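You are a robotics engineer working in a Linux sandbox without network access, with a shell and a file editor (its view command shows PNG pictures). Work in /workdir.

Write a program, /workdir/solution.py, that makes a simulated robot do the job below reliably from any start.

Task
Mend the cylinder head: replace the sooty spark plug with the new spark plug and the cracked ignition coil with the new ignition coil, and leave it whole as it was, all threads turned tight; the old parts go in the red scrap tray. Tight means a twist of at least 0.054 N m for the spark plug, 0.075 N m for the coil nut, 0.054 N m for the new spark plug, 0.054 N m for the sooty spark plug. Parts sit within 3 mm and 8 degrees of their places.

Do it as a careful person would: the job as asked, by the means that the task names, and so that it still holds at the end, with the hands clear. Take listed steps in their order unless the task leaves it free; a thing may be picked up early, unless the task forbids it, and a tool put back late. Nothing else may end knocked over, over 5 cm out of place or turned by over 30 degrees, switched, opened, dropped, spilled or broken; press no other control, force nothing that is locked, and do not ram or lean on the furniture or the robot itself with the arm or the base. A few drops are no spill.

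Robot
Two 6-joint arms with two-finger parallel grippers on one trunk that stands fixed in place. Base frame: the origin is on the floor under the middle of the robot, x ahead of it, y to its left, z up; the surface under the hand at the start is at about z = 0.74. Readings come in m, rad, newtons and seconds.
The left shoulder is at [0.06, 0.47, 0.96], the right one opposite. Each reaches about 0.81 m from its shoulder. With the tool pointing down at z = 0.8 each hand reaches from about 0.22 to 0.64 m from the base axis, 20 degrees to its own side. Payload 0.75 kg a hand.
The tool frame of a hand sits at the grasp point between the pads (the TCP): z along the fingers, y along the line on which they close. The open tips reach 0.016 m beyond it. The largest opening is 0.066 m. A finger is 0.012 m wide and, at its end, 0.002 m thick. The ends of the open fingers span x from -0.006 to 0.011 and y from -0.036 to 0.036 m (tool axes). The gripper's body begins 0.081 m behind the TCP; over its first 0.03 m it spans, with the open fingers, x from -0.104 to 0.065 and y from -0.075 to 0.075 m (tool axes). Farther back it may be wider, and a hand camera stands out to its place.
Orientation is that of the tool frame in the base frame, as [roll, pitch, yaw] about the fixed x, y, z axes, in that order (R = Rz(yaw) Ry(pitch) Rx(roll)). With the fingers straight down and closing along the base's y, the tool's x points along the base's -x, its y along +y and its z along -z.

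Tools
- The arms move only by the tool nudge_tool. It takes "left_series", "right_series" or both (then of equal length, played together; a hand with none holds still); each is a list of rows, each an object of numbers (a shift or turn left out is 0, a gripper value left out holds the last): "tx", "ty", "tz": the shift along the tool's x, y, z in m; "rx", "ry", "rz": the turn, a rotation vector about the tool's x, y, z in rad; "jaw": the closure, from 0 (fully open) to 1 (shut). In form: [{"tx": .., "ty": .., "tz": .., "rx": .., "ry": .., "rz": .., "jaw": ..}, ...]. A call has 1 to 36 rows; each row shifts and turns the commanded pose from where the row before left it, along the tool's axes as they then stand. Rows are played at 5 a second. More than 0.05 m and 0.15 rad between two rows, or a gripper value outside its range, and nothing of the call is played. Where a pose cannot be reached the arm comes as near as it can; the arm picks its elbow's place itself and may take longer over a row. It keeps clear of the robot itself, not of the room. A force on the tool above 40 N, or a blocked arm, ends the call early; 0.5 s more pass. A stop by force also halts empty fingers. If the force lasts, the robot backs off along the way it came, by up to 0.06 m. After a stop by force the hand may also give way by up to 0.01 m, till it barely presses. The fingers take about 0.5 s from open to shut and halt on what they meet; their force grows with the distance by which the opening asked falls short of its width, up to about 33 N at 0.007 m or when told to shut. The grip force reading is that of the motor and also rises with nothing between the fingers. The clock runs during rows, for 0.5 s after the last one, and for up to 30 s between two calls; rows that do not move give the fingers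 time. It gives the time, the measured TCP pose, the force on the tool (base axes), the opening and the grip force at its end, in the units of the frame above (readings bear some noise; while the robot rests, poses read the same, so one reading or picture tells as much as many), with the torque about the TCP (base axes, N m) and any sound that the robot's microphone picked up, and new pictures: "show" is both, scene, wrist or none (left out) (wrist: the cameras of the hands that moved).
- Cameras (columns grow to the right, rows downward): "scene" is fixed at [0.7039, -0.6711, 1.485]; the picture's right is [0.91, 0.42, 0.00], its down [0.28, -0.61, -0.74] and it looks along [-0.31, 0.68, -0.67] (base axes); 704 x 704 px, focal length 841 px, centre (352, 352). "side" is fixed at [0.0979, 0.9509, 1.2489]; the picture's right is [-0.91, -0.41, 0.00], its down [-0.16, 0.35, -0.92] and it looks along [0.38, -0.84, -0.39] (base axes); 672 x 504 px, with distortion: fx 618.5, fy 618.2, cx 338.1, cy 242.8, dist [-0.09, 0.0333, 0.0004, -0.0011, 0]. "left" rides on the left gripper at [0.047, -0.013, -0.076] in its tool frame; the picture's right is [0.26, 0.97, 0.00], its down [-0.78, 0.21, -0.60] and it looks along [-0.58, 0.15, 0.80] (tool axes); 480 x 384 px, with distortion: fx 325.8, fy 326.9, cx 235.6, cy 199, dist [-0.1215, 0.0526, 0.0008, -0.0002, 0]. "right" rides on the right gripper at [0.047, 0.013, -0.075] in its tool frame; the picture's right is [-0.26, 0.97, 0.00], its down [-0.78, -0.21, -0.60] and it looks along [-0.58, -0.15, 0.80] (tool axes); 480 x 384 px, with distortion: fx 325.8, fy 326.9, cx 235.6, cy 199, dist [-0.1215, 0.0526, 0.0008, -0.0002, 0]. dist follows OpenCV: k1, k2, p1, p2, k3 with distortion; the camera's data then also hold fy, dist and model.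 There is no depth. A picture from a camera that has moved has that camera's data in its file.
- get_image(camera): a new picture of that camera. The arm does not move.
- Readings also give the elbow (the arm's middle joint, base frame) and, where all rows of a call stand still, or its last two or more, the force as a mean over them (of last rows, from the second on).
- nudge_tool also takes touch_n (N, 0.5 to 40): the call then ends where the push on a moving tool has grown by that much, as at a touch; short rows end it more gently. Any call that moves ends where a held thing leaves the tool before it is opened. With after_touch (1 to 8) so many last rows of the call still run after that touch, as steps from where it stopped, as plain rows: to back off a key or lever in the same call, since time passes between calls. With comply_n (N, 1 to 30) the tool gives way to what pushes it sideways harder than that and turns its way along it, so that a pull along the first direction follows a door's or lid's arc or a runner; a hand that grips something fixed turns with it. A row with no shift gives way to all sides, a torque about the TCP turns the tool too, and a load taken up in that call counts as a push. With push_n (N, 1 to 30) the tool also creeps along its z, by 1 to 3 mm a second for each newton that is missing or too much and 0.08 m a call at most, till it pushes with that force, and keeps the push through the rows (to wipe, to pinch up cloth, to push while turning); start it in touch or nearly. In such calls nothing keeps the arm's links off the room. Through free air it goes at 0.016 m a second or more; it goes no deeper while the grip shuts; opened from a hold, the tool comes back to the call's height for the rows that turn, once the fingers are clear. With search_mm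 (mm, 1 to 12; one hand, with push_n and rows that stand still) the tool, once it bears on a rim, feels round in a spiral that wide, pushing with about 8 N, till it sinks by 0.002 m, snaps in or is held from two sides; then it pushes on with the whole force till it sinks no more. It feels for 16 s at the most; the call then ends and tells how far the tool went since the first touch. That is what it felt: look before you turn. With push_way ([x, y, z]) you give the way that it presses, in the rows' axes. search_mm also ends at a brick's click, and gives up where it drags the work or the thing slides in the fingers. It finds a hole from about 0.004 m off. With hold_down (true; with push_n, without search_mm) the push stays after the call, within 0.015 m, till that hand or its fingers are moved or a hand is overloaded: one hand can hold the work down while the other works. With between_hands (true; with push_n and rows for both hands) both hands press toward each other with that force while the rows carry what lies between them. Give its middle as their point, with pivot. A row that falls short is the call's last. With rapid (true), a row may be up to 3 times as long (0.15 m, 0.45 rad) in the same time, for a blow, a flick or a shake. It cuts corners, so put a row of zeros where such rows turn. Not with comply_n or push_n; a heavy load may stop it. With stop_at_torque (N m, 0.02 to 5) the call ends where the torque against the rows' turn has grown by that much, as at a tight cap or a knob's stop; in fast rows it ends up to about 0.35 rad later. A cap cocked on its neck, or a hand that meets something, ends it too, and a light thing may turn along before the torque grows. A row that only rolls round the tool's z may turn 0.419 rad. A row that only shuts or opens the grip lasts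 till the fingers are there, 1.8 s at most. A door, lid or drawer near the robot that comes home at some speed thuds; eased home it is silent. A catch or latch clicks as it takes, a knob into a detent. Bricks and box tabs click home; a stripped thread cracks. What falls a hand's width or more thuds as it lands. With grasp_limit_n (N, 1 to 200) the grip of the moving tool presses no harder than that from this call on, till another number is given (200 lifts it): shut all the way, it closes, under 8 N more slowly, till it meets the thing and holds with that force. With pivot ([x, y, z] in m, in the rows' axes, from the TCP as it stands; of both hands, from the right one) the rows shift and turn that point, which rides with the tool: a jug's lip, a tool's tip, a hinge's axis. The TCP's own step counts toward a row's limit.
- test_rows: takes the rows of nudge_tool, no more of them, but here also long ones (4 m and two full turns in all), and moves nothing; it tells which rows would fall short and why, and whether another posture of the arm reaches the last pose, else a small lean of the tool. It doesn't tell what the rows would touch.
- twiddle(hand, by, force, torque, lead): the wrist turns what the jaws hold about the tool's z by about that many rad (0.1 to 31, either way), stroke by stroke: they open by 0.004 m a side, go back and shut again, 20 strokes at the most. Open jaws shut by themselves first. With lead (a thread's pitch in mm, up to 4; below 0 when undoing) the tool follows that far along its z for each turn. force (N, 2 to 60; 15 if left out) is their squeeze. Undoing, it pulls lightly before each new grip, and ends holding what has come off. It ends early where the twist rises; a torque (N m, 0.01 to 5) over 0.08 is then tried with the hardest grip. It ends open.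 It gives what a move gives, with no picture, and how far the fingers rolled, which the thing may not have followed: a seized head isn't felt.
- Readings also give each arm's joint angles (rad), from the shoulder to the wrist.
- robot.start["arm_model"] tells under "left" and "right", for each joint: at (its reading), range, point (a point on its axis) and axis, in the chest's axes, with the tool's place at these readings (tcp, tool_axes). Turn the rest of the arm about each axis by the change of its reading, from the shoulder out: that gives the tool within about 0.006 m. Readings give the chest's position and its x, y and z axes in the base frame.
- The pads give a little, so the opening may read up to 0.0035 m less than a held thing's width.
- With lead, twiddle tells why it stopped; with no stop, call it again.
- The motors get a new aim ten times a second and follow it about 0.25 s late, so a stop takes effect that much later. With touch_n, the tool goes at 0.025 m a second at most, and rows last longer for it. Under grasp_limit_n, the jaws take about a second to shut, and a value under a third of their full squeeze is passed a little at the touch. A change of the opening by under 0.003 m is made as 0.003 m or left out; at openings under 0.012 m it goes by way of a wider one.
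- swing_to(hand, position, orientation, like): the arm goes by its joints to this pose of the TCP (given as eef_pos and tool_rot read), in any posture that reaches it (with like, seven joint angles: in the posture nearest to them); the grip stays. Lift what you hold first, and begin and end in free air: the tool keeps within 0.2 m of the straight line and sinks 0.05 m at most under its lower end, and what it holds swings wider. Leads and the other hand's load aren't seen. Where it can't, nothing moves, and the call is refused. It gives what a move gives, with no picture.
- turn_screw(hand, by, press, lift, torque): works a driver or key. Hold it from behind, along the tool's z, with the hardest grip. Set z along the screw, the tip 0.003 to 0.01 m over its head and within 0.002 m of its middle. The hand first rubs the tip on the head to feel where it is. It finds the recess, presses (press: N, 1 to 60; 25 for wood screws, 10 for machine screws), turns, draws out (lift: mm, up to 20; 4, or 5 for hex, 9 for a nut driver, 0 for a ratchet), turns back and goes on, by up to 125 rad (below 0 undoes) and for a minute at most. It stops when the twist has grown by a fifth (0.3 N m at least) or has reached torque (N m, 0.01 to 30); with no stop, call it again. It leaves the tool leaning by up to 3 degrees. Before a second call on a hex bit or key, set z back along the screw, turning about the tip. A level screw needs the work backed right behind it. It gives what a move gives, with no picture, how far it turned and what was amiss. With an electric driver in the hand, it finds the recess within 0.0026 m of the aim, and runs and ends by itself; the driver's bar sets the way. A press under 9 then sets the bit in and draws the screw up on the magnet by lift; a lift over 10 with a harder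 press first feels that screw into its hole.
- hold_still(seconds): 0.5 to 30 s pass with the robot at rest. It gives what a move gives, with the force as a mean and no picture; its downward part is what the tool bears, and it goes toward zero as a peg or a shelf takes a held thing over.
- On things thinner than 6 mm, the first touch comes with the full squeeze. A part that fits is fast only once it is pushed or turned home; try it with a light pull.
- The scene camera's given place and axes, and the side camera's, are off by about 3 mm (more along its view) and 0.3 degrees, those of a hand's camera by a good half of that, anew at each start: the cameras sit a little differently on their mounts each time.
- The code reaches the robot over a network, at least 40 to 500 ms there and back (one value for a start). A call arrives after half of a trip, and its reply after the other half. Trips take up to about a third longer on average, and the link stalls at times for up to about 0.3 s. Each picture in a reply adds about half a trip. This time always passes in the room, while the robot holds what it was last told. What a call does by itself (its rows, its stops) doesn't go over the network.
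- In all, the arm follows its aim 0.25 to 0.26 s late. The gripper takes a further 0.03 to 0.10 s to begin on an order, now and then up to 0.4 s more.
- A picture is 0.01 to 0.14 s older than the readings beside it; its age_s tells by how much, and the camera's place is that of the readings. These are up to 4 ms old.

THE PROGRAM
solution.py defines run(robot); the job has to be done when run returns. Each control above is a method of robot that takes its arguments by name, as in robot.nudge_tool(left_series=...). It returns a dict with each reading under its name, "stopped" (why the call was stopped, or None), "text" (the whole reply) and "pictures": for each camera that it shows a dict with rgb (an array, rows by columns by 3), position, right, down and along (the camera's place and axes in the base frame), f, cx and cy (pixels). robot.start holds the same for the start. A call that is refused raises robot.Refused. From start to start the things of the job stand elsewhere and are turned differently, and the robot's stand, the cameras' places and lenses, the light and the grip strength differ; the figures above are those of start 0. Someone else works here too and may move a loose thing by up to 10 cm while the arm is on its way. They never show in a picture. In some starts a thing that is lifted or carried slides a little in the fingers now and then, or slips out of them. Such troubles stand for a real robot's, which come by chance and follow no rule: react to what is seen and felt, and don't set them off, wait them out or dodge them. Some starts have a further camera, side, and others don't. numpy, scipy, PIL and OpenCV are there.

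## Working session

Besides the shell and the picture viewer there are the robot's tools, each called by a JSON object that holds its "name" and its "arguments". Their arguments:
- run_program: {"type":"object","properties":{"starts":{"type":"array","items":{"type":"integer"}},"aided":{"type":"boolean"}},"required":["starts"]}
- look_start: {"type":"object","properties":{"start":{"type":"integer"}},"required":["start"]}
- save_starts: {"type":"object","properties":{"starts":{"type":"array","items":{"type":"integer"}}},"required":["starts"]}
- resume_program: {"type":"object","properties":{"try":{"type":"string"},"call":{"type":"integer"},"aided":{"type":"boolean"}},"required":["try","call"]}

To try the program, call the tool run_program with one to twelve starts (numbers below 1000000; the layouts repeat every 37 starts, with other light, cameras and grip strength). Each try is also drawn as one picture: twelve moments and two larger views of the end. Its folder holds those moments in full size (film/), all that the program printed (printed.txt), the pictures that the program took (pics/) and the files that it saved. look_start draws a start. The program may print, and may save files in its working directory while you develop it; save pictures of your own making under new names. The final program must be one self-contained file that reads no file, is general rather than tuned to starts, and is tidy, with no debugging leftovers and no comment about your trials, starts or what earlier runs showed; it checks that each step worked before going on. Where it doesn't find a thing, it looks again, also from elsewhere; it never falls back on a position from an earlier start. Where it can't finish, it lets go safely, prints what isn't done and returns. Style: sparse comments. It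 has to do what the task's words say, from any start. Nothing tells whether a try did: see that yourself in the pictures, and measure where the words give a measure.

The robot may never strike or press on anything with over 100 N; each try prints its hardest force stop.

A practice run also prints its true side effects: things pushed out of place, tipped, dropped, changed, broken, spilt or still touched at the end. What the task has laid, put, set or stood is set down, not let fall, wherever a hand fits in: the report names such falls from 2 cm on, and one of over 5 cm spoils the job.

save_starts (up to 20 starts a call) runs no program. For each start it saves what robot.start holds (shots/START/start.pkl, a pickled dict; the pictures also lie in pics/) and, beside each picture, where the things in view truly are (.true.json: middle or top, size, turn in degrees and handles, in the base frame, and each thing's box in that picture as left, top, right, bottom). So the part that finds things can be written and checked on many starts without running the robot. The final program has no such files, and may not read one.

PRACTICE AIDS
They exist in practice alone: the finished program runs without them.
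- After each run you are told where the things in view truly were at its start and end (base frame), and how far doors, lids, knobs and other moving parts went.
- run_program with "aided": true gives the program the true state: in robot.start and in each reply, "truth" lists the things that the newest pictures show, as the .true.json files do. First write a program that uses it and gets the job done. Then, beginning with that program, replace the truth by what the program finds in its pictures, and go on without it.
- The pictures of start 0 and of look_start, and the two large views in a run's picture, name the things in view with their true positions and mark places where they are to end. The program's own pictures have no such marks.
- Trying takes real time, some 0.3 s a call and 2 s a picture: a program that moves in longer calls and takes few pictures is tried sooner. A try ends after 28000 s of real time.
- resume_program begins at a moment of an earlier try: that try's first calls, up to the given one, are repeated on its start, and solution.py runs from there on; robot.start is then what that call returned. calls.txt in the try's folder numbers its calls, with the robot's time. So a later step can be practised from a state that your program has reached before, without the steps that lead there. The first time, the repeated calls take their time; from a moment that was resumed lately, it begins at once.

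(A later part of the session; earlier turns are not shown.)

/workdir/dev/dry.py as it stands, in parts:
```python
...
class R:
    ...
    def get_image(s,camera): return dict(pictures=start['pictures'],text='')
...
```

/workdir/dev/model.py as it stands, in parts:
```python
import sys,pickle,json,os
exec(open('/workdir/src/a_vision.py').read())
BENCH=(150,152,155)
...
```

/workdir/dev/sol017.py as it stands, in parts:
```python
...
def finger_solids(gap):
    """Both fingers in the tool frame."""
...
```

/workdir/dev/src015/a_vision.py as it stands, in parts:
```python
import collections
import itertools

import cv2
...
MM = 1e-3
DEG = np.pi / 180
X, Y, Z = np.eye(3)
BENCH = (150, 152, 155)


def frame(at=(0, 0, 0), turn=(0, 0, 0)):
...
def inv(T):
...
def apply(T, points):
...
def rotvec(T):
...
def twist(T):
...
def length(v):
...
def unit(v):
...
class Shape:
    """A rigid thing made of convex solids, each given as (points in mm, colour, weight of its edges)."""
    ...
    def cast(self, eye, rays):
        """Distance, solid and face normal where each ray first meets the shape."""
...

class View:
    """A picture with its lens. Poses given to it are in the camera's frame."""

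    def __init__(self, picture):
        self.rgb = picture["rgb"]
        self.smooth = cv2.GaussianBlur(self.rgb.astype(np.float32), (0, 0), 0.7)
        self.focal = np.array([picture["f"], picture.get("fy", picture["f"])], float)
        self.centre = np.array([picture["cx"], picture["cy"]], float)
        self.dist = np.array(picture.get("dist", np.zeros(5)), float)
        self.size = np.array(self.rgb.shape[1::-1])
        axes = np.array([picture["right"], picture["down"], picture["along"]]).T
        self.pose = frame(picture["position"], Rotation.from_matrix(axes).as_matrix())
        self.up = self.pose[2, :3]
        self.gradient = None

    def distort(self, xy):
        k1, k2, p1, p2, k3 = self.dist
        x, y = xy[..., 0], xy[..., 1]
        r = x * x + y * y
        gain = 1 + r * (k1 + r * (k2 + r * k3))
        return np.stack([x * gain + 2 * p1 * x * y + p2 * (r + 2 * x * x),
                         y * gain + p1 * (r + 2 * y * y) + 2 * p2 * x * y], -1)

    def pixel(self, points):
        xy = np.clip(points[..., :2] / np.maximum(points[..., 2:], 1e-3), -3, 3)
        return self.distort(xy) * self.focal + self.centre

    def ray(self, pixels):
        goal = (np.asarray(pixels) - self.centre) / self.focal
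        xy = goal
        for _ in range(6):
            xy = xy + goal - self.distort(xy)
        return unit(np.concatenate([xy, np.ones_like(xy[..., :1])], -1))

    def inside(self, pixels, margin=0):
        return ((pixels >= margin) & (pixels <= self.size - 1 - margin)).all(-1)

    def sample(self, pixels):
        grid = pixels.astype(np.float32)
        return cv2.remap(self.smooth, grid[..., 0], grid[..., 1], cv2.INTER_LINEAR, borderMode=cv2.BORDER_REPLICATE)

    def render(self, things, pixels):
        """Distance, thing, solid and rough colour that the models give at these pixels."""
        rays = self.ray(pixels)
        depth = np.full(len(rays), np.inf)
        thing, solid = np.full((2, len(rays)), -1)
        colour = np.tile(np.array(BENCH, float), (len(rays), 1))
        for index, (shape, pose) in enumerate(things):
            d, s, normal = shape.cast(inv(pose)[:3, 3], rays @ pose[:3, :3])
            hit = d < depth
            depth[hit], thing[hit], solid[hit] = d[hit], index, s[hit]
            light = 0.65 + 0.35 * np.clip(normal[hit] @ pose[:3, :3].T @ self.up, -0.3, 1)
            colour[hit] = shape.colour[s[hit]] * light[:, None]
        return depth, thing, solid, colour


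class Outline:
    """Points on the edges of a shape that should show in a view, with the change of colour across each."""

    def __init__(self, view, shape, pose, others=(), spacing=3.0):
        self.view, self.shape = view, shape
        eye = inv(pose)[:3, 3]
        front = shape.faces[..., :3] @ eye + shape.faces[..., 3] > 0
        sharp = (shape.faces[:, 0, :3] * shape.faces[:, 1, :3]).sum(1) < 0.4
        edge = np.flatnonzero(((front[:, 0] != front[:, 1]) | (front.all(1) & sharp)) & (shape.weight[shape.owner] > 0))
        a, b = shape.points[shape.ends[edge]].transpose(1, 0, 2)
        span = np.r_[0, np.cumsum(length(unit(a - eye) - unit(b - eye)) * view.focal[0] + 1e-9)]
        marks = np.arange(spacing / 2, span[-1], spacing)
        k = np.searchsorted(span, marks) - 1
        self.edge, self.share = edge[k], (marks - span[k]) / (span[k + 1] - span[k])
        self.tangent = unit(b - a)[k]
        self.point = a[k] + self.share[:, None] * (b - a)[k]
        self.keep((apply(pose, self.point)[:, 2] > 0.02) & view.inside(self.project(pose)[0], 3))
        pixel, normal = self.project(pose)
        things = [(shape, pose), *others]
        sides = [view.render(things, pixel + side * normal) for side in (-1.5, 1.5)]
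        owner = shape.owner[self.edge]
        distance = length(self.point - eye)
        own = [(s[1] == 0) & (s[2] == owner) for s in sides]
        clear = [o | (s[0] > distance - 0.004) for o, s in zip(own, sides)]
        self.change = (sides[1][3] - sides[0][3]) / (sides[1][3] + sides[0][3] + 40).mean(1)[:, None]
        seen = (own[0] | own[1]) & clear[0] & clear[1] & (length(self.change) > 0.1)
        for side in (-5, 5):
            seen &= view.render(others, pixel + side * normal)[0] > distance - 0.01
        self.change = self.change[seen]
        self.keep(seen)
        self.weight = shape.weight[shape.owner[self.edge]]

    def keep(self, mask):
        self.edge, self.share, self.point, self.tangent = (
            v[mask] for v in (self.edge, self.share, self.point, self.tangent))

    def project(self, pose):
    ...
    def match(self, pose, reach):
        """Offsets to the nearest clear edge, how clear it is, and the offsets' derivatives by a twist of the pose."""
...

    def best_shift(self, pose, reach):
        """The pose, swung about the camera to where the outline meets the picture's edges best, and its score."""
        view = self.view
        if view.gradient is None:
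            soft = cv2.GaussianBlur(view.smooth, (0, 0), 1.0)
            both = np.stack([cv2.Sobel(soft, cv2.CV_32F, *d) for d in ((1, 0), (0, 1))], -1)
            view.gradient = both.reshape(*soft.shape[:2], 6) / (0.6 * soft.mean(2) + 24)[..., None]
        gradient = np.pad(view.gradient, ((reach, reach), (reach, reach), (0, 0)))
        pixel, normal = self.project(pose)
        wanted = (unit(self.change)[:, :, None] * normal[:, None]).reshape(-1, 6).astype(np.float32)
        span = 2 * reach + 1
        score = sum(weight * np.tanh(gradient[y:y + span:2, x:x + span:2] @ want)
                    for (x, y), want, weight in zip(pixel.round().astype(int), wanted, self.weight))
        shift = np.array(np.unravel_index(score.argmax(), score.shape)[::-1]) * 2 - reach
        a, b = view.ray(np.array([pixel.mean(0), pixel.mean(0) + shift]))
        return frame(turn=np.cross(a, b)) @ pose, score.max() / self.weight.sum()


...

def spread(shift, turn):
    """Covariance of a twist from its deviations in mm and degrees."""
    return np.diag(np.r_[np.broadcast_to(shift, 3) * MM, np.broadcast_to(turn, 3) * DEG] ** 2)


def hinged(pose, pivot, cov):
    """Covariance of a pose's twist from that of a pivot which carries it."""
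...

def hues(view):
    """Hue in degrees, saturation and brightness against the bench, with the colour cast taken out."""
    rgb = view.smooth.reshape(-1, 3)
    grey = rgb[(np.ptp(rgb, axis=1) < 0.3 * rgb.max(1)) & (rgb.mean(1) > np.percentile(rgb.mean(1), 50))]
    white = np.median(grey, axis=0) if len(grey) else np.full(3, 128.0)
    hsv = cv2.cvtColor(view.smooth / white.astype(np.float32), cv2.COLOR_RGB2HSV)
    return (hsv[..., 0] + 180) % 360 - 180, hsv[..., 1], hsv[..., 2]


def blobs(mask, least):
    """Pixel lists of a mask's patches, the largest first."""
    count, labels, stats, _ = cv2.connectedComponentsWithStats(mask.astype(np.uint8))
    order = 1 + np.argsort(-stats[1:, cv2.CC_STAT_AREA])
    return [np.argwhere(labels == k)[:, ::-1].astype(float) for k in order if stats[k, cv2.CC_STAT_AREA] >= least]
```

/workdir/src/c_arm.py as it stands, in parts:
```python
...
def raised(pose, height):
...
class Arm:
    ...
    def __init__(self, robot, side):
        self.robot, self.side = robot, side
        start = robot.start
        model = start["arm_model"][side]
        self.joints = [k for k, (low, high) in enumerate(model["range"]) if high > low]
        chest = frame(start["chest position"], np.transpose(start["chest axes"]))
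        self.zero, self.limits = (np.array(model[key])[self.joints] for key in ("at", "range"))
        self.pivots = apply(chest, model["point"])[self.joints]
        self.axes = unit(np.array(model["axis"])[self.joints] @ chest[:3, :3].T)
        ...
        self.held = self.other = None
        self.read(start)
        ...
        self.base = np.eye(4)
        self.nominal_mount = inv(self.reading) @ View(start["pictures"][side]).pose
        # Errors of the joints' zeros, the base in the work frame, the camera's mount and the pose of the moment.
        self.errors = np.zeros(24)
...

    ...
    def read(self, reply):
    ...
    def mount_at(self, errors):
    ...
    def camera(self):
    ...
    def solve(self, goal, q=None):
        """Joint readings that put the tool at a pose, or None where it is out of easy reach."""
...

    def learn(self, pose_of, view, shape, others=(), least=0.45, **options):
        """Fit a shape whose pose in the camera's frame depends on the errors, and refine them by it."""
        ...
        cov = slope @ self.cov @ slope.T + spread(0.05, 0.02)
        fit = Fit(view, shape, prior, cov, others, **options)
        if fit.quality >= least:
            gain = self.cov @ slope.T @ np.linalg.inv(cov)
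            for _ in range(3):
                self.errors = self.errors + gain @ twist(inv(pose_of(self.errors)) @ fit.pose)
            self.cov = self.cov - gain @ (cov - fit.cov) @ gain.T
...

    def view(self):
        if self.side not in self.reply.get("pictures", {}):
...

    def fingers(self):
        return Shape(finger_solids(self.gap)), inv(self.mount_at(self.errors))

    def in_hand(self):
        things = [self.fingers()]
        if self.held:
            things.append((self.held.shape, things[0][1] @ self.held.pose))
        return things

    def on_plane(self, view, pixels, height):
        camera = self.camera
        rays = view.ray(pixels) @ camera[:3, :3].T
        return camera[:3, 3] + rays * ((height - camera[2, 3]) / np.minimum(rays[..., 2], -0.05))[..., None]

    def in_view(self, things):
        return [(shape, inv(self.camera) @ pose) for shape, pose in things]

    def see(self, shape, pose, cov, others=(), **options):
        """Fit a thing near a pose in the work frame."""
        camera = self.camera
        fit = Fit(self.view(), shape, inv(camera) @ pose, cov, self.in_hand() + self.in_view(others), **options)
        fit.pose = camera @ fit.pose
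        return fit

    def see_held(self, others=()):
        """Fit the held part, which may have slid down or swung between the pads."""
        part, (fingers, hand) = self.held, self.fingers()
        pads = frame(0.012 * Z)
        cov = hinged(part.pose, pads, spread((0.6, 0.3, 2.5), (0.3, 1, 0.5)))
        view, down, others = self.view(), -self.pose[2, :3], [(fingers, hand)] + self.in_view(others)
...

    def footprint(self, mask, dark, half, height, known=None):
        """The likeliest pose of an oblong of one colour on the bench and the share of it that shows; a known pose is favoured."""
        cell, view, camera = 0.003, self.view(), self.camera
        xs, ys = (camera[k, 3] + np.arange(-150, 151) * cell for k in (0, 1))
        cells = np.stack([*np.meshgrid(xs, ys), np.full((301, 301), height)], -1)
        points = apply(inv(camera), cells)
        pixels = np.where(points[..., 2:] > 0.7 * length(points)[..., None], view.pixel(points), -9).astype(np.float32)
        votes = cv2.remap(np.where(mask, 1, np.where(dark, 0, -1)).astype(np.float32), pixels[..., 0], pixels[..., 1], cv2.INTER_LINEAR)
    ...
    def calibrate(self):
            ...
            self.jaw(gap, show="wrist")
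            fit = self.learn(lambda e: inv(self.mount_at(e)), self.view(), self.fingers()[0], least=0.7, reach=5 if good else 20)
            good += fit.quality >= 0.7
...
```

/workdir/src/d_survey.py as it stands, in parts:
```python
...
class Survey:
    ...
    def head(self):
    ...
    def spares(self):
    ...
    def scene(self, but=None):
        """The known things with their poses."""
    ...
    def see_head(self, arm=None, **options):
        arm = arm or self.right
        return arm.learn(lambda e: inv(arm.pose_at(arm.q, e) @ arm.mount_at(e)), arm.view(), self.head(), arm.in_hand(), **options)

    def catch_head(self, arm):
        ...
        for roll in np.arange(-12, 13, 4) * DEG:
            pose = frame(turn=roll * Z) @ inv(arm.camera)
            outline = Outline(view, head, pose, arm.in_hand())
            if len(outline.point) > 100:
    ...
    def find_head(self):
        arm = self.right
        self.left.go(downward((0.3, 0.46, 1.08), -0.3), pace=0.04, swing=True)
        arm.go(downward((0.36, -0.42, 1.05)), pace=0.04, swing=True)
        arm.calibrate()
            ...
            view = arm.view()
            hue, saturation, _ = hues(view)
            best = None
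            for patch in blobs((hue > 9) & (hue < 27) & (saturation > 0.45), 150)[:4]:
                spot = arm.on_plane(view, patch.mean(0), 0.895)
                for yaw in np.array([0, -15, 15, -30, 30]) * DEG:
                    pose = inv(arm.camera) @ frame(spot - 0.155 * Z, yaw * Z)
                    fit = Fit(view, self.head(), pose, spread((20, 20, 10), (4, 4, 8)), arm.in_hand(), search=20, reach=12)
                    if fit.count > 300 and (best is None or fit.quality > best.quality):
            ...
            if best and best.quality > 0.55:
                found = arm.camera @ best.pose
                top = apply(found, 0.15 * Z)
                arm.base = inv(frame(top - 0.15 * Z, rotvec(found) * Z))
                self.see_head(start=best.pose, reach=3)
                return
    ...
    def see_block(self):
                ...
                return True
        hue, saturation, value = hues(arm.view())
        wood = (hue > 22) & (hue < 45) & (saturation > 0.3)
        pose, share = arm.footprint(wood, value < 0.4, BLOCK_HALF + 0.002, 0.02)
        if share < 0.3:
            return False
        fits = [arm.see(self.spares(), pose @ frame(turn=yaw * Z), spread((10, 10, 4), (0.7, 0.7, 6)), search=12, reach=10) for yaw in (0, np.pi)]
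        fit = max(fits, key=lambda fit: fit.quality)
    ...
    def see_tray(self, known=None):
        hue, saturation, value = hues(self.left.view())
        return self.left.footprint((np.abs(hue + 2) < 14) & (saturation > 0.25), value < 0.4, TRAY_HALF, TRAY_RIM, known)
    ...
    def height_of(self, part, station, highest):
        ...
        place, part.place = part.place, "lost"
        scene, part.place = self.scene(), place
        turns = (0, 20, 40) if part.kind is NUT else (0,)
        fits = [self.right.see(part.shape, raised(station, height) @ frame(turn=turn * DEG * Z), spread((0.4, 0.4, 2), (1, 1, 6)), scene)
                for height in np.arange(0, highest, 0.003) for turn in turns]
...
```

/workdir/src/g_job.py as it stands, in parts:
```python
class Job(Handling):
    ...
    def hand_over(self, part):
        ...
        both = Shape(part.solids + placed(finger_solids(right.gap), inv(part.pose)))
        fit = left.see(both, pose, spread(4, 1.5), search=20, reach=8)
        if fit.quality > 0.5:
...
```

```bash
cat /tmp/bash_jobs.1000/d1c27b872bdf/stdout | sed -E 's/ +/ /g'; cat /tmp/bash_jobs.1000/d1c27b872bdf/stderr
```

```text
300a0 coi nut [-113 -135 5] t0: | e4 t103 q0.82 (F0.55) | e1 t0 q0.79 (F0.61) | e0 t0 q0.93 | e1 t0 q0.91 2s
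301f0 coi nut [ -11 -209 5] t0: | e5 t111 q0.84 (F0.25) | e2 t180 q0.80 | e1 t0 q0.89 | e5 t2 q0.99 3s
302a0 coi nut [ -59 -103 5] t0: | e4 t180 q0.87 (F0.23) | e5 t105 q0.78 (F0.35) | e1 t0 q0.87 | e1 t0 q0.88 2s
303f0 coi nut [ -50 -132 5] t0: | e4 t113 q0.86 | e4 t116 q0.80 (F0.22) | e1 t0 q0.91 | e1 t0 q0.95 3s
304a0 coi nut [-47 -45 73] t0: | e4 t111 q0.94 (F0.39) | e4 t180 q0.70 | e2 t4 q0.79 | e0 t0 q0.75 3s
305a0 coi nut [-24 -50 73] t0: | e4 t122 q0.82 (F0.52) | e2 t113 q0.80 (F0.23) | e1 t0 q0.69 | e1 t0 q0.86 3s
306a0 coi nut [ 34 -162 5] t0: | e1 t0 q0.86 (F0.18) | e3 t179 q0.76 | e1 t0 q0.88 | e2 t0 q0.94 (F0.17) 4s
307a0 coi nut [ -12 -207 5] t0: | e2 t169 q0.96 | e5 t104 q0.72 | e3 t2 q0.83 | e0 t0 q0.88 (F0.60) 5s
308f0 coi nut [ -46 -138 5] t0: | e4 t113 q0.87 (F0.20) | e2 t179 q0.80 (F0.21) | e0 t0 q0.84 | e1 t0 q0.78 3s
309a0 coi nut [-48 -85 5] t0: | e2 t180 q0.84 (F0.24) | e1 t0 q0.77 (F0.22) | e1 t0 q0.88 | e1 t0 q0.89 2s
310a0 coi nut [ -75 -172 5] t0: | e1 t0 q0.84 (F0.23) | e4 t102 q0.65 | e1 t0 q0.90 | e1 t0 q0.89 2s
311f0 coi nut [ 104 -156 5] t0: | e28 t104 q0.26 | e2 t179 q0.92 | e1 t0 q0.80 | e1 t0 q0.81 2s
300b0 cracoil [ -5 -3 132] t0: | e190 t0 q0.17 | e35 t0 q0.38 (F0.33) | e31 t0 q0.46 | e56 t87 q0.29 7s
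300b1 cracoil [-157 118 16] t90: | e2 t89 q0.75 (F0.18) | e3 t90 q0.81 | e3 t83 q0.50 | e4 t84 q0.40 7s
301b0 cracoil [-116 -4 33] t180: | e3 t179 q0.85 (F0.22) | none | e3 t180 q0.67 | e2 t180 q0.71 6s
302b0 cracoil [-22 43 85] t76: | e18 t70 q0.48 (F0.28) | e10 t77 q0.75 | e9 t88 q0.45 | e11 t75 q0.68 9s
303b0 cracoil [-94 62 16] t90: | e5 t88 q0.76 | e5 t89 q0.83 | e4 t90 q0.67 | e4 t89 q0.72 8s
304b0 cracoil [-173 -124 16] t90: | #1 e21 t0 q0.43 (F0.45) | e203 t179 q0.26 (F0.20) | e9 t76 q0.40 | e6 t85 q0.45 5s
305b0 cracoil [ -5 -2 132] t0: | none | e31 t69 q0.32 | e31 t0 q0.47 | e31 t0 q0.35 6s
305b1 cracoil [-247 -12 6] t51: | e153 t68 q0.25 | e160 t0 q0.52 | - | - 5s
306b0 cracoil [-124 -131 14] t90: | none | none | e9 t90 q0.78 | e8 t90 q0.69 9s
307b0 cracoil [-150 127 16] t90: | e2 t88 q0.76 (F0.41) | e2 t88 q0.80 (F0.39) | e4 t87 q0.39 | e20 t65 q0.46 9s
308b0 cracoil [-115 -34 14] t83: | none | none | e3 t82 q0.61 | e3 t83 q0.62 9s
309b0 cracoil [ -5 -3 132] t0: | #1 e224 t67 q0.18 (F0.42) | e47 t77 q0.30 | e31 t0 q0.44 | e32 t0 q0.30 8s
309b1 cracoil [ -4 -2 140] t4: | #1 e18 t69 q0.13 (F0.16) | e41 t0 q0.29 | e43 t0 q0.32 | e35 t9 q0.42 9s
309b2 cracoil [-108 -57 33] t180: | e4 t177 q0.76 | e3 t179 q0.87 (F0.22) | e2 t179 q0.68 | e2 t179 q0.62 9s
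310b0 cracoil [ -5 -2 132] t0: | e200 t69 q0.18 | #1 e32 t0 q0.40 (F0.60) | e31 t0 q0.48 | e32 t179 q0.28 7s
310b1 cracoil [-20 43 87] t71: | e11 t66 q0.36 | e9 t72 q0.59 (F0.42) | e8 t73 q0.64 | e8 t74 q0.74 10s
311b0 cracoil [-190 122 33] t180: | e12 t0 q0.43 | e9 t71 q0.40 | e12 t0 q0.34 | e7 t67 q0.38 7s
300e0 newcoil [ 80 -438 14] t90: | e3 t89 q0.92 | #1 e499 t0 q0.26 (F0.78) | e3 t90 q0.80 | e3 t91 q0.57 10s
301e0 newcoil [ 35 -158 38] t0: | none | #1 e133 t75 q0.19 (F0.41) | e25 t68 q0.42 | e26 t64 q0.35 10s
303e0 newcoil [ 166 -255 16] t90: | e6 t89 q0.95 | e5 t89 q0.96 (F0.62) | e6 t90 q0.78 | e6 t90 q0.68 10s
304e0 newcoil [ 38 -125 42] t90: | e7 t90 q0.87 | #1 e174 t69 q0.44 (F0.52) | e6 t92 q0.71 | e6 t91 q0.60 10s
305e0 newcoil [-119 -190 39] t11: | e24 t69 q0.64 (F0.57) | #2 e206 t68 q0.20 (F0.82) | e22 t177 q0.39 | e25 t67 q0.40 9s
306e0 newcoil [ -63 -105 14] t90: | e3 t91 q0.83 (F0.72) | e3 t89 q0.71 (F0.28) | e2 t92 q0.67 (F0.27) | e2 t92 q0.79 9s
307e0 newcoil [ 64 -95 14] t90: | e8 t89 q0.81 | e9 t90 q0.89 (F0.85) | e8 t88 q0.64 | e7 t89 q0.64 10s
308e0 newcoil [ 129 -303 16] t90: | e6 t89 q0.91 (F0.33) | e5 t88 q0.91 (F0.43) | e6 t91 q0.71 | e6 t92 q0.66 9s
309e0 newcoil [ 61 -257 38] t0: | e274 t10 q0.15 | #1 e294 t68 q0.00 (F0.44) | none | none 0s
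310e0 newcoil [ 181 -102 14] t90: | e6 t89 q0.91 | e7 t89 q0.91 (F0.45) | - | - 33s
311e0 newcoil [ 120 -136 16] t90: | e7 t89 q0.92 (F0.72) | e7 t88 q0.80 (F0.19) | e7 t89 q0.70 | e7 t86 q0.66 9s
300d0 newplug [ -12 -187 41] t0: | #1 e65 t90 q0.47 (F0.62) | e148 t90 q0.55 (F0.33) | #1 e6 t91 q0.35 (F0.42) | #1 e9 t90 q0.23 (F0.24) 5s
301d0 newplug [ -52 -154 7] t93: | #1 e126 t90 q0.41 (F0.41) | e2 t90 q0.91 (F0.23) | e2 t90 q0.46 | e1 t90 q0.72 3s
302d0 newplug [ 34 -186 41] t9: | #1 e156 t89 q0.30 (F0.56) | #4 e80 t90 q0.00 (F0.36) | e5 t92 q0.43 (F0.37) | e7 t90 q0.40 (F0.36) 5s
303d0 newplug [ 87 -156 41] t8: | #1 e118 t90 q0.21 (F0.40) | #2 e74 t90 q0.13 (F0.16) | e9 t89 q0.41 (F0.36) | none 1s
304d0 newplug [ 2 -88 7] t93: | e2 t97 q0.78 (F0.32) | e2 t102 q0.85 (F0.20) | e3 t91 q0.42 (F0.31) | e1 t91 q0.54 3s
305d0 newplug [-108 13 7] t93: | e2 t90 q0.61 (F0.57) | e3 t101 q0.62 (F0.50) | e2 t92 q0.69 (F0.51) | e13 t90 q0.54 3s
306d0 newplug [-19 -78 29] t141: | #2 e91 t90 q0.27 (F0.38) | e27 t90 q0.24 (F0.23) | #1 e18 t89 q0.43 (F0.59) | #1 e19 t89 q0.34 (F0.47) 7s
307d0 newplug [ -34 -107 7] t93: | e2 t90 q0.74 (F0.39) | e26 t98 q0.63 (F0.38) | e1 t91 q0.57 (F0.35) | e2 t89 q0.67 (F0.39) 5s
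308d0 newplug [ 176 -240 7] t93: | e22 t91 q0.42 (F0.41) | e2 t99 q0.70 (F0.42) | e3 t90 q0.62 | e4 t91 q0.40 3s
309d0 newplug [ -83 -218 7] t93: | #4 e207 t90 q0.00 (F0.45) | #2 e180 t90 q0.28 (F0.40) | e20 t91 q0.53 | e2 t88 q0.55 2s
310d0 newplug [ 37 -140 41] t7: | #3 e52 t90 q0.02 (F0.39) | #3 e95 t90 q0.13 (F0.44) | #1 e6 t90 q0.31 (F0.34) | e7 t90 q0.36 3s
311d0 newplug [ 25 -90 7] t93: | e3 t90 q0.72 (F0.52) | e2 t99 q0.74 (F0.30) | e2 t91 q0.44 | e2 t93 q0.57 3s
300c0 sooplug [-131 -90 7] t93: | e2 t90 q0.71 (F0.35) | e18 t90 q0.38 (F0.30) | e1 t90 q0.77 | e2 t92 q0.62 3s
301c0 sooplug [-112 128 7] t93: | e3 t90 q0.70 (F0.26) | e2 t89 q0.74 (F0.33) | e2 t91 q0.81 | e2 t93 q0.59 3s
302c0 sooplug [ 16 -33 78] t86: | e11 t90 q0.46 (F0.34) | #1 e11 t90 q0.45 (F0.75) | e3 t93 q0.79 | e2 t90 q0.61 3s
303c0 sooplug [-94 183 7] t93: | #1 e1 t90 q0.82 (F0.82) | e1 t97 q0.74 | e1 t90 q0.66 | e1 t90 q0.39 3s
304c0 sooplug [ 0 0 100] t0: | e34 t90 q0.37 (F0.33) | e39 t91 q0.53 (F0.36) | e42 t90 q0.16 | e35 t89 q0.34 3s
304c1 sooplug [20 61 75] t93: | e2 t90 q0.76 (F0.26) | e4 t90 q0.35 (F0.32) | e4 t89 q0.34 | - 3s
305c0 sooplug [-148 -56 7] t93: | e2 t90 q0.87 (F0.43) | e3 t98 q0.86 (F0.37) | e1 t90 q0.74 | e3 t92 q0.59 3s
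306c0 sooplug [ 0 0 100] t0: | #1 e25 t89 q0.37 (F0.43) | e47 t91 q0.51 | e37 t89 q0.27 | e37 t91 q0.35 3s
306c1 sooplug [-86 -45 7] t93: | e3 t90 q0.84 (F0.33) | none | e2 t91 q0.77 | e3 t90 q0.66 2s
307c0 sooplug [ 3 32 80] t85: | e4 t90 q0.63 (F0.43) | e4 t89 q0.53 (F0.51) | e6 t88 q0.42 (F0.42) | #1 e10 t91 q0.26 (F0.30) 5s
308c0 sooplug [-37 0 104] t0: | #1 e38 t90 q0.33 (F0.48) | e38 t104 q0.51 (F0.50) | e41 t78 q0.30 | e29 t90 q0.31 3s
309c0 sooplug [-106 282 25] t59: | e357 t90 q0.52 (F0.20) | e18 t88 q0.60 | #1 e14 t90 q0.27 (F0.33) | e14 t90 q0.52 3s
310c0 sooplug [-168 9 7] t93: | e3 t90 q0.74 (F0.55) | e2 t90 q0.77 (F0.24) | e2 t94 q0.74 | e2 t91 q0.62 3s
311c0 sooplug [-66 40 7] t93: | e1 t90 q0.75 (F0.03) | e1 t91 q0.66 | e3 t90 q0.71 | e3 t92 q0.66 3s

real	14m53.240s
user	28m32.478s
sys	0m19.056s
```

```bash
cd /workdir; cat > dev/s.py <<'E'
import sys,cv2,numpy as np
nc,w=int(sys.argv[1]),int(sys.argv[2]);ims=[]
for a in sys.argv[3:]:
    im=cv2.imread(f'/tmp/e1_{a}.jpg');g=((im[...,1]>200)&(im[...,0]<60)&(im[...,2]<60))
    g[:45]=0;y,x=np.nonzero(g);h=int(max(np.ptp(x),np.ptp(y))*.65+30) if len(x) else 380;cx,cy=((x.min()+x.max())//2,(y.min()+y.max())//2) if len(x) else (480,384)
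    im=cv2.resize(cv2.getRectSubPix(im,(2*h,2*h),(float(cx),float(cy))),(w,w),interpolation=cv2.INTER_AREA);cv2.putText(im,a,(3,16),0,.6,(0,255,255),2);ims.append(im)
while len(ims)%nc: ims.append(0*ims[0])
cv2.imwrite('/workdir/dev/m.png',np.vstack([np.hstack(ims[i:i+nc]) for i in range(0,len(ims),nc)]))
E
python3 dev/s.py 4 400 300b12 300b13 307b02 304b02 311b02 300e03 301d02 304d02 311d02 308d03 303c03 307c02
```

```text
(no output)
```

View /workdir/dev/m.png

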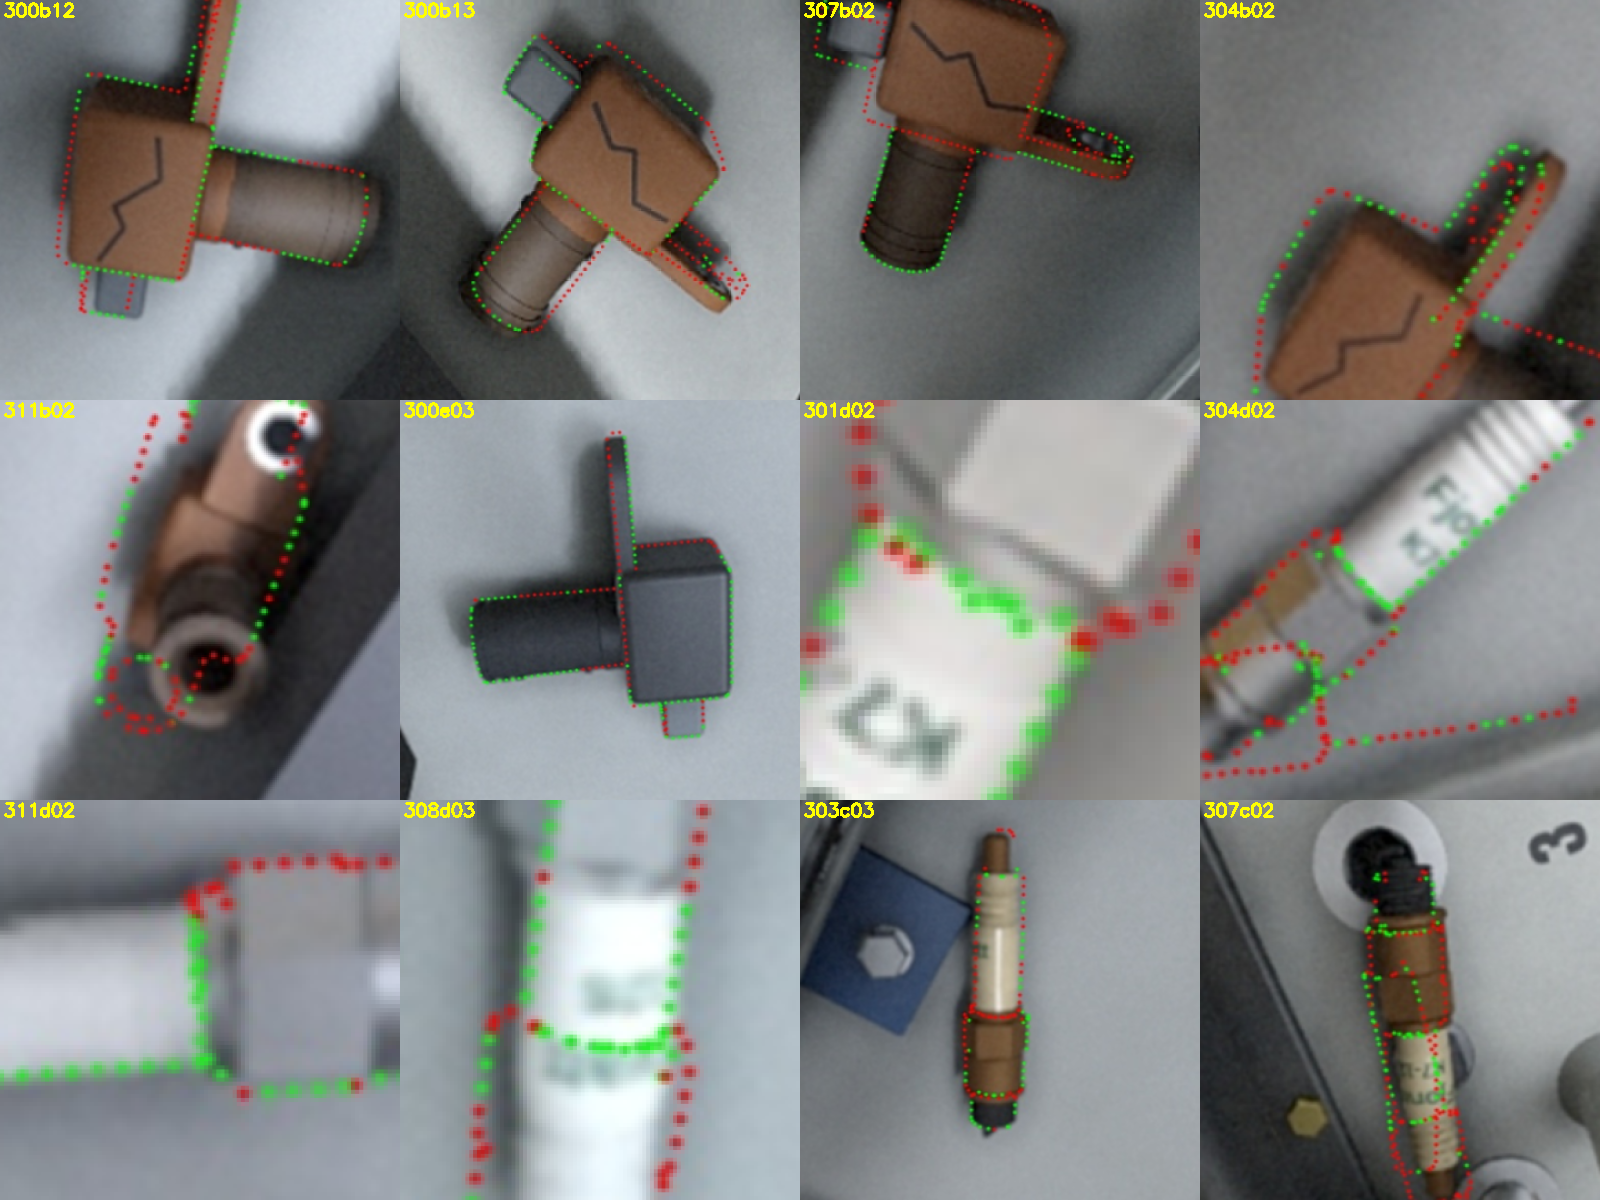

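```bash
cd /workdir/runs; for s in 301:e 309:b 311:f; do d=018_start${s%:*}; echo == $s; grep -n -B14 "LANDED ${s#*:}" $d/trace.txt >/dev/null; awk '/^TROUBLE /{if(!drop){for(i=(n>5?n-5:1);i<=n;i++)print substr(L[i],1,190);print};drop=0} /^DROPPING/{drop=1} /^#|^    at/{L[++n]=$0}' $d/trace.txt; done; grep -h "LANDED e" 018_start302/trace.txt; tail -5 018_start302/trace.txt | cut -c1-200
```

```text
== 301:e
    at [  40.5 -153.2   63.5] miss [-1.5  0.2 -1.9] 0.4
#154 439s R reach_for  4r g53.8 F[0 0 0] T0.02
#155 440s R reach_for  4r g53.8 F[0 0 0] T0.02
#156 442s R reach_for  4r g53.8 F[-1  0  0] T0.03
#157 443s R pick  1r g29.3 F[-1  0  0] T0.05 NIC<35,-158,39 y-83 t0>
#158 444s R pick  9r g0.0 F[ 1  0 -3] T-0.04 stopped in row 8 (right hand): the held thing left the tool; the commanded pose is now the
TROUBLE the new ignition coil slipped out of the fingers
== 309:b
#92 265s R reach_for  8r g45.8 F[-1 -1 -1] T0.01
    at [  2.3   2.  164.9] miss [-0.2  0.3  0.9] 0.2
#93 266s R pull_coil  1r g29.4 F[-1 -1  0] T-0.01
#94 268s R pull_coil  10r g29.4 F[ 1  0 -2] T-0.03 CIC<-6,-3,154 y-90 t0>
    at [  1.5   2.1 187.3] miss [-0.8  0.  -2.7] 0.5
#95 270s R pull_coil  7r g0.0 F[ 0  0 -2] T0.03 stopped in row 5 (right hand): the held thing left the tool; the commanded pose is now the CIC<-4,-2,140 y-89 t4>
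TROUBLE the cracked ignition coil slipped out of the fingers
== 311:f
#168 460s R look_from  17r g65.9 F[ 0  1 -1] T-0.01
    at [ 104.7 -136.9  117.3] miss [ 0.7  1.  -2.1] 0.5
#169 467s R look_from  19r g65.9 F[0 0 0] T-0.02
    at [ 115.  -151.1  119.7] miss [0.  0.3 0.3] 0.2
#170 473s R pick  19r g65.9 F[ 0 -1  0] T-0.06
    at [  76.  -135.9  101.6] miss [-0.2  0.6  0.9] 0.4
TROUBLE the coil nut is not where it was
LANDED e new ignition coil from [  21.2 -258.6   27.6] at None None
#173 454s R leave  1r g66.0 F[2 0 0] T-0.02
#174 456s R leave  7r g66.0 F[1 0 0] T-0.02
    at [  -5.4 -330.8  329.6] miss [-1.1 -1.4  1.6] 0.2
#175 460s R stand_by  15r g66.0 F[0 0 0] T0.0
    at [ -96.1 -258.4  320.2] miss [ 0.5 -2.1  0.8] 0.6
```

```bash
cd /workdir; cp -r src dev/src017; cat > dev/sub.py <<'E'
def sub(f,a,b):
    f='/workdir/src/'+f;s=open(f).read();assert s.count(a)==1,(f,a,s.count(a));open(f,'w').write(s.replace(a,b))
def cut(f,a,b,new):
    """replace from the start of a up to the start of b (None: the end)"""
    f='/workdir/src/'+f;s=open(f).read();assert s.count(a)==1,(f,a,s.count(a));i=s.index(a);j=len(s) if b is None else s.index(b,i+1);open(f,'w').write(s[:i]+new+s[j:])
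E
python3 - <<'E'
exec(open('/workdir/dev/sub.py').read())
f='a_vision.py'
sub(f,'import collections\n','import collections\nimport copy\n')
cut(f,'class View:','    def distort(','''class View:
    """A picture with its lens, the camera's pose, and the known things as (shape, pose)."""

    def __init__(self, picture, pose, things):
        self.rgb, self.pose, self.eye, self.things = picture["rgb"], pose, pose[:3, 3], things
        self.smooth = cv2.GaussianBlur(self.rgb.astype(np.float32), (0, 0), 0.7)
        self.focal = np.array([picture["f"], picture.get("fy", picture["f"])], float)
        self.centre = np.array([picture["cx"], picture["cy"]], float)
        self.dist = np.array(picture.get("dist", np.zeros(5)), float)
        self.size = np.array(self.rgb.shape[1::-1])
        self.mix, self.gradient = np.eye(3), None

    def white(self):
        rgb = self.smooth.reshape(-1, 3)
        grey = rgb[(np.ptp(rgb, axis=1) < 0.3 * rgb.max(1)) & (rgb.mean(1) > np.percentile(rgb.mean(1), 50))]
        return np.median(grey, axis=0) if len(grey) else np.full(3, 128, np.float32)

    def hues(self):
        """Hue in degrees, saturation and brightness against the bench, with the colour cast taken out."""
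        hsv = cv2.cvtColor(self.smooth / self.white(), cv2.COLOR_RGB2HSV)
        return (hsv[..., 0] + 180) % 360 - 180, hsv[..., 1], hsv[..., 2]

    def coarse(self, place, size):
        """A copy in which a thing of this size spans few pixels, and colour counts more than shadow."""
        view, white = copy.copy(self), self.white()
        scale = min(PX * length(place - self.eye) / (size * self.focal[0]), 1)
        view.size = (scale * self.size).round().astype(int)
        scale = view.size / self.size
        view.focal, view.centre = scale * self.focal, scale * (self.centre + 0.5) - 0.5
        view.mix, view.gradient = GAIN * np.eye(3) - (GAIN - 1) / 3, None
        small = cv2.resize(self.rgb * (white.mean() / white), tuple(view.size), interpolation=cv2.INTER_AREA)
        view.smooth = cv2.GaussianBlur(small @ view.mix, (0, 0), 0.7).astype(np.float32)
        return view

''')
sub(f,'BENCH = (150, 152, 155)\n','BENCH = (150, 152, 155)\nPX, GAIN = 95, 2.5\n')
sub(f,'''        xy = np.clip(points[..., :2] /''','''        points = (points - self.eye) @ self.pose[:3, :3]
        xy = np.clip(points[..., :2] /''')
sub(f,'''        return unit(np.concatenate([xy, np.ones_like(xy[..., :1])], -1))
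''','''        return unit(np.concatenate([xy, np.ones_like(xy[..., :1])], -1)) @ self.pose[:3, :3].T

    def on_plane(self, pixels, height):
        rays = self.ray(pixels)
        return self.eye + rays * ((height - self.eye[2]) / np.minimum(rays[..., 2], -0.05))[..., None]
''')
cut(f,'''    def inside(self''','''    def sample(''','''    def shows(self, points, margin=3):
        pixels = self.pixel(points)
        return ((points - self.eye) @ self.pose[:3, 2] > 0.02) & ((pixels >= margin) & (pixels <= self.size - 1 - margin)).all(-1)

''')
sub(f,'shape.cast(inv(pose)[:3, 3], rays @ pose[:3, :3])','shape.cast(apply(inv(pose), self.eye), rays @ pose[:3, :3])')
sub(f,'np.clip(normal[hit] @ pose[:3, :3].T @ self.up, -0.3, 1)','np.clip(normal[hit] @ pose[2, :3], -0.3, 1)')
sub(f,'return depth, thing, solid, colour\n','return depth, thing, solid, colour @ self.mix\n')
sub(f,'''pose, others=(), spacing=3.0):
        self.view, self.shape = view, shape
        eye = inv(pose)[:3, 3]
''','''pose, spacing=3.0):
        self.view, self.shape = view, shape
        eye = apply(inv(pose), view.eye)
''')
sub(f,'''        self.edge, self.share = edge[k], (marks - span[k]) / (span[k + 1] - span[k])
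        self.tangent = unit(b - a)[k]
        self.point = a[k] + self.share[:, None] * (b - a)[k]
        self.keep((apply(pose, self.point)[:, 2] > 0.02) & view.inside(self.project(pose)[0], 3))
        pixel, normal = self.project(pose)
        things = [(shape, pose), *others]
        sides = [view.render(things, pixel + side * normal) for side in (-1.5, 1.5)]
''','''        self.edge, self.tangent = edge[k], unit(b - a)[k]
        self.point = a[k] + ((marks - span[k]) / (span[k + 1] - span[k]))[:, None] * (b - a)[k]
        self.keep(view.shows(apply(pose, self.point)))
        pixel, normal = self.project(pose)
        sides = [view.render([(shape, pose), *view.things], pixel + side * normal) for side in (-1.5, 1.5)]
''')
sub(f,'view.render(others, pixel + side * normal)[0]','view.render(view.things, pixel + side * normal)[0]')
sub(f,'''        self.edge, self.share, self.point, self.tangent = (
            v[mask] for v in (self.edge, self.share, self.point, self.tangent))''','''        self.edge, self.point, self.tangent = self.edge[mask], self.point[mask], self.tangent[mask]''')
cut(f,'    def best_shift(','def spread(','''    def scores(self, pose, reach):
        """How well the outline meets the picture's edges for each shift in steps of two pixels."""
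        view = self.view
        if view.gradient is None:
            soft = cv2.GaussianBlur(view.smooth, (0, 0), 1.0)
            both = np.stack([cv2.Sobel(soft, cv2.CV_32F, *d) for d in ((1, 0), (0, 1))], -1)
            view.gradient = both.reshape(*soft.shape[:2], 6) / (0.6 * soft.mean(2) + 24)[..., None]
            view.gradient = np.pad(view.gradient, ((64, 64), (64, 64), (0, 0)))
        pixel, normal = self.project(pose)
        wanted = (unit(self.change)[:, :, None] * normal[:, None]).reshape(-1, 6).astype(np.float32)
        span = 2 * reach + 1
        return sum(weight * np.tanh(view.gradient[y:y + span:2, x:x + span:2] @ want)
                   for (x, y), want, weight in zip(pixel.round().astype(int) + 64 - reach, wanted, self.weight / self.weight.sum()))

    def best_shift(self, pose, reach):
        """The pose, swung about the camera to where the outline meets the picture's edges best, and its score."""
        scores, middle, eye = self.scores(pose, reach), self.project(pose)[0].mean(0), self.view.eye
        shift = np.array(np.unravel_index(scores.argmax(), scores.shape)[::-1]) * 2 - reach
        return frame(eye, np.cross(*self.view.ray(np.array([middle, middle + shift])))) @ frame(-eye) @ pose, scores.max()


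class Fit:
    """The pose of a shape in some views, from a prior pose and the covariance of a twist about it.
    Its quality is the share of the edges that were found; with bold, they count by their contrast."""

    def __init__(self, views, shape, prior, cov, search=0, reach=5, start=None, bold=False):
        pose = prior if start is None else start
        self.pose, self.cov, self.quality, self.count = pose, cov, 0.0, 0
        info = np.linalg.inv(cov)
        if search:
            outline = Outline(views[0], shape, pose)
            pose = outline.best_shift(pose, search)[0] if len(outline.point) >= 12 else pose
        for turn, width in enumerate(np.geomspace(reach, 1.5, 9).round(1).clip(1.5).tolist() + [1.5] * 3):
            if turn in (0, 3, 7):
                self.outlines = [Outline(view, shape, pose) for view in views]
                if min(len(outline.point) for outline in self.outlines) < 12:
                    return
            matches = [(*outline.match(pose, round(2 * width) / 2), outline.weight, length(outline.change)) for outline in self.outlines]
            offset, strength, slope, trust, contrast = map(np.concatenate, zip(*matches))
            weight = strength * trust / (1 + (offset / (0.35 * width)) ** 2) / (0.5 * width) ** 2
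            hessian = slope.T @ (slope * weight[:, None]) + info
            step = np.linalg.solve(hessian, slope.T @ (weight * offset) - info @ twist(inv(prior) @ pose))
            pose = pose @ frame(step[:3], step[3:])
        self.pose, self.cov, self.count = pose, np.linalg.inv(hessian), len(offset)
        self.quality = np.average((strength > 0.3) & (np.abs(offset) < 0.9), weights=trust * (contrast if bold else 1))


''')
cut(f,'def hues(view)','def blobs(','')

f='c_arm.py'
sub(f,'''        self.nominal_mount = inv(self.reading) @ View(start["pictures"][side]).pose
''','''        picture = start["pictures"][side]
        axes = Rotation.from_matrix(np.transpose([picture[key] for key in ("right", "down", "along")])).as_matrix()
        self.nominal_mount = inv(self.reading) @ frame(picture["position"], axes)
''')
sub(f,'''    def learn(self, pose_of, view, shape, others=(), least=0.45, **options):''','''    def learn(self, pose_of, view, shape, least=0.45, **options):''')
sub(f,'''        fit = Fit(view, shape, prior, cov, others, **options)
        if fit.quality >= least:''','''        fit = Fit([view], shape, view.pose @ prior, cov, **options)
        if fit.quality >= least:''')
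sub(f,'twist(inv(pose_of(self.errors)) @ fit.pose)','twist(inv(view.pose @ pose_of(self.errors)) @ fit.pose)')
cut(f,'    def view(self):','    def footprint(','''    def fingers(self):
        return Shape(finger_solids(self.gap)), self.pose

    def bare_view(self, things=()):
        if self.side not in self.reply.get("pictures", {}):
            self.reply = dict(self.reply, pictures=self.robot.get_image(camera=self.side)["pictures"])
        return View(self.reply["pictures"][self.side], self.camera, things)

    def view(self, things=()):
        """What the camera shows now, knowing of the fingers, what they hold, and these things."""
        held = [(self.held.shape, self.pose @ self.held.pose)] if self.held else []
        return self.bare_view([self.fingers(), *held, *things])

    def see_held(self, things=()):
        """Fit the held part, which may have slid down or swung between the pads."""
        part, hand, pads = self.held, self.pose, frame(0.012 * Z)
        cov = hinged(part.pose, pads, spread((0.6, 0.3, 2.5), (0.3, 1, 0.5)))
        view = self.bare_view([self.fingers(), *things])
        slips = [raised(hand, -slide * MM) for slide in (0, -3, 3, 6, 9, 12, 15)]
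        slips += [hand @ pads @ frame(turn=swing * DEG * Y) @ inv(pads) for swing in (5, -5, 10, -10, 17, -17)]
        before, score = part.pose, 0.45
        for handicap, slip in zip([0] + [0.06] * len(slips), slips):
            fit = Fit([view], part.shape, slip @ before, cov, reach=6)
            if fit.quality - handicap > score:
                part.pose, score = inv(hand) @ fit.pose, fit.quality - handicap
            if score > 0.66:
                break

''')
sub(f,'''        cell, view, camera = 0.003, self.view(), self.camera
        xs, ys = (camera[k, 3] + np.arange(-150, 151) * cell for k in (0, 1))''','''        cell, view = 0.003, self.view()
        xs, ys = (view.eye[k] + np.arange(-150, 151) * cell for k in (0, 1))''')
sub(f,'''        points = apply(inv(camera), cells)
        pixels = np.where(points[..., 2:] > 0.7 * length(points)[..., None], view.pixel(points), -9).astype(np.float32)''','''        pixels = np.where(unit(cells - view.eye) @ view.pose[:3, 2:3] > 0.7, view.pixel(cells), -9).astype(np.float32)''')
sub(f,'inv(self.mount_at(e)), self.view(), self.fingers()[0]','inv(self.mount_at(e)), self.bare_view(), self.fingers()[0]')

f='d_survey.py'
sub(f,'arm.view(), self.head(), arm.in_hand(), **options)','arm.view(), self.head(), **options)')
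sub(f,'''            pose = frame(turn=roll * Z) @ inv(arm.camera)
            outline = Outline(view, head, pose, arm.in_hand())''','''            pose = view.pose @ frame(turn=roll * Z) @ inv(view.pose)
            outline = Outline(view, head, pose)''')
sub(f,'hue, saturation, _ = hues(view)','hue, saturation, _ = view.hues()')
sub(f,'arm.on_plane(view, patch.mean(0), 0.895)','view.on_plane(patch.mean(0), 0.895)')
sub(f,'''                    pose = inv(arm.camera) @ frame(spot - 0.155 * Z, yaw * Z)
                    fit = Fit(view, self.head(), pose, spread((20, 20, 10), (4, 4, 8)), arm.in_hand(), search=20, reach=12)''','''                    fit = Fit([view], self.head(), frame(spot - 0.155 * Z, yaw * Z), spread((20, 20, 10), (4, 4, 8)), search=20, reach=12)''')
sub(f,'''                found = arm.camera @ best.pose
                top = apply(found, 0.15 * Z)
                arm.base = inv(frame(top - 0.15 * Z, rotvec(found) * Z))
                self.see_head(start=best.pose, reach=3)''','''                arm.base = inv(frame(apply(best.pose, 0.15 * Z) - 0.15 * Z, rotvec(best.pose) * Z))
                self.see_head(start=arm.camera @ inv(view.pose) @ best.pose, reach=3)''')
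sub(f,'''        arm = self.right
        if self.block is not None:
            fit = arm.see(self.spares(), self.block,''','''        view = self.right.view()
        if self.block is not None:
            fit = Fit([view], self.spares(), self.block,''')
sub(f,'hues(arm.view())','view.hues()')
sub(f,'arm.footprint(wood,','self.right.footprint(wood,')
sub(f,'[arm.see(self.spares(), pose @','[Fit([view], self.spares(), pose @')
sub(f,'hues(self.left.view())','self.left.view().hues()')
sub(f,'''        scene, part.place = self.scene(), place
''','''        view, part.place = self.right.view(self.scene()), place
''')
sub(f,'[self.right.see(part.shape, raised(station, height) @ frame(turn=turn * DEG * Z), spread((0.4, 0.4, 2), (1, 1, 6)), scene)','[Fit([view], part.shape, raised(station, height) @ frame(turn=turn * DEG * Z), spread((0.4, 0.4, 2), (1, 1, 6)))')
f='g_job.py'
sub(f,'left.see(both, pose,','Fit([left.view()], both, pose,')
E
grep -n "in_hand()\|in_view\|\.see(\|on_plane\|hues(" src/*.py | cut -c1-140
```

```text
src/a_vision.py:117:    def hues(self):
src/a_vision.py:154:    def on_plane(self, pixels, height):
src/d_survey.py:113:            hue, saturation, _ = view.hues()
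src/d_survey.py:116:                spot = view.on_plane(patch.mean(0), 0.895)
src/d_survey.py:150:        hue, saturation, value = view.hues()
src/d_survey.py:169:        hue, saturation, value = self.left.view().hues()
src/e_search.py:48:        depth, thing, solid, _ = view.render(arm.in_hand() + arm.in_view(scene), grid.reshape(-1, 2))
src/e_search.py:57:        for channel, (low, high) in zip(hues(view), part.tint):
src/e_search.py:71:        flat, leaning = (arm.see(part.shape, pose, hinged(pose, pivot, cov), scene, search=14, reach=6, bold=True)
src/e_search.py:78:        view, camera, scene, hand, found = arm.view(), arm.camera, self.scene(part), arm.in_hand(), []
src/e_search.py:79:        patches = [(length(arm.on_plane(view, patch.mean(0), floor)[:2] - near[:2]), patch, floor) for patch, floor in se
src/e_search.py:85:                pose = inv(camera) @ frame(arm.on_plane(view, patch.mean(0), height)) @ turn
src/e_search.py:89:                    middle = arm.on_plane(view, view.pixel(apply(shifted, part.shape.middle)), height)
```

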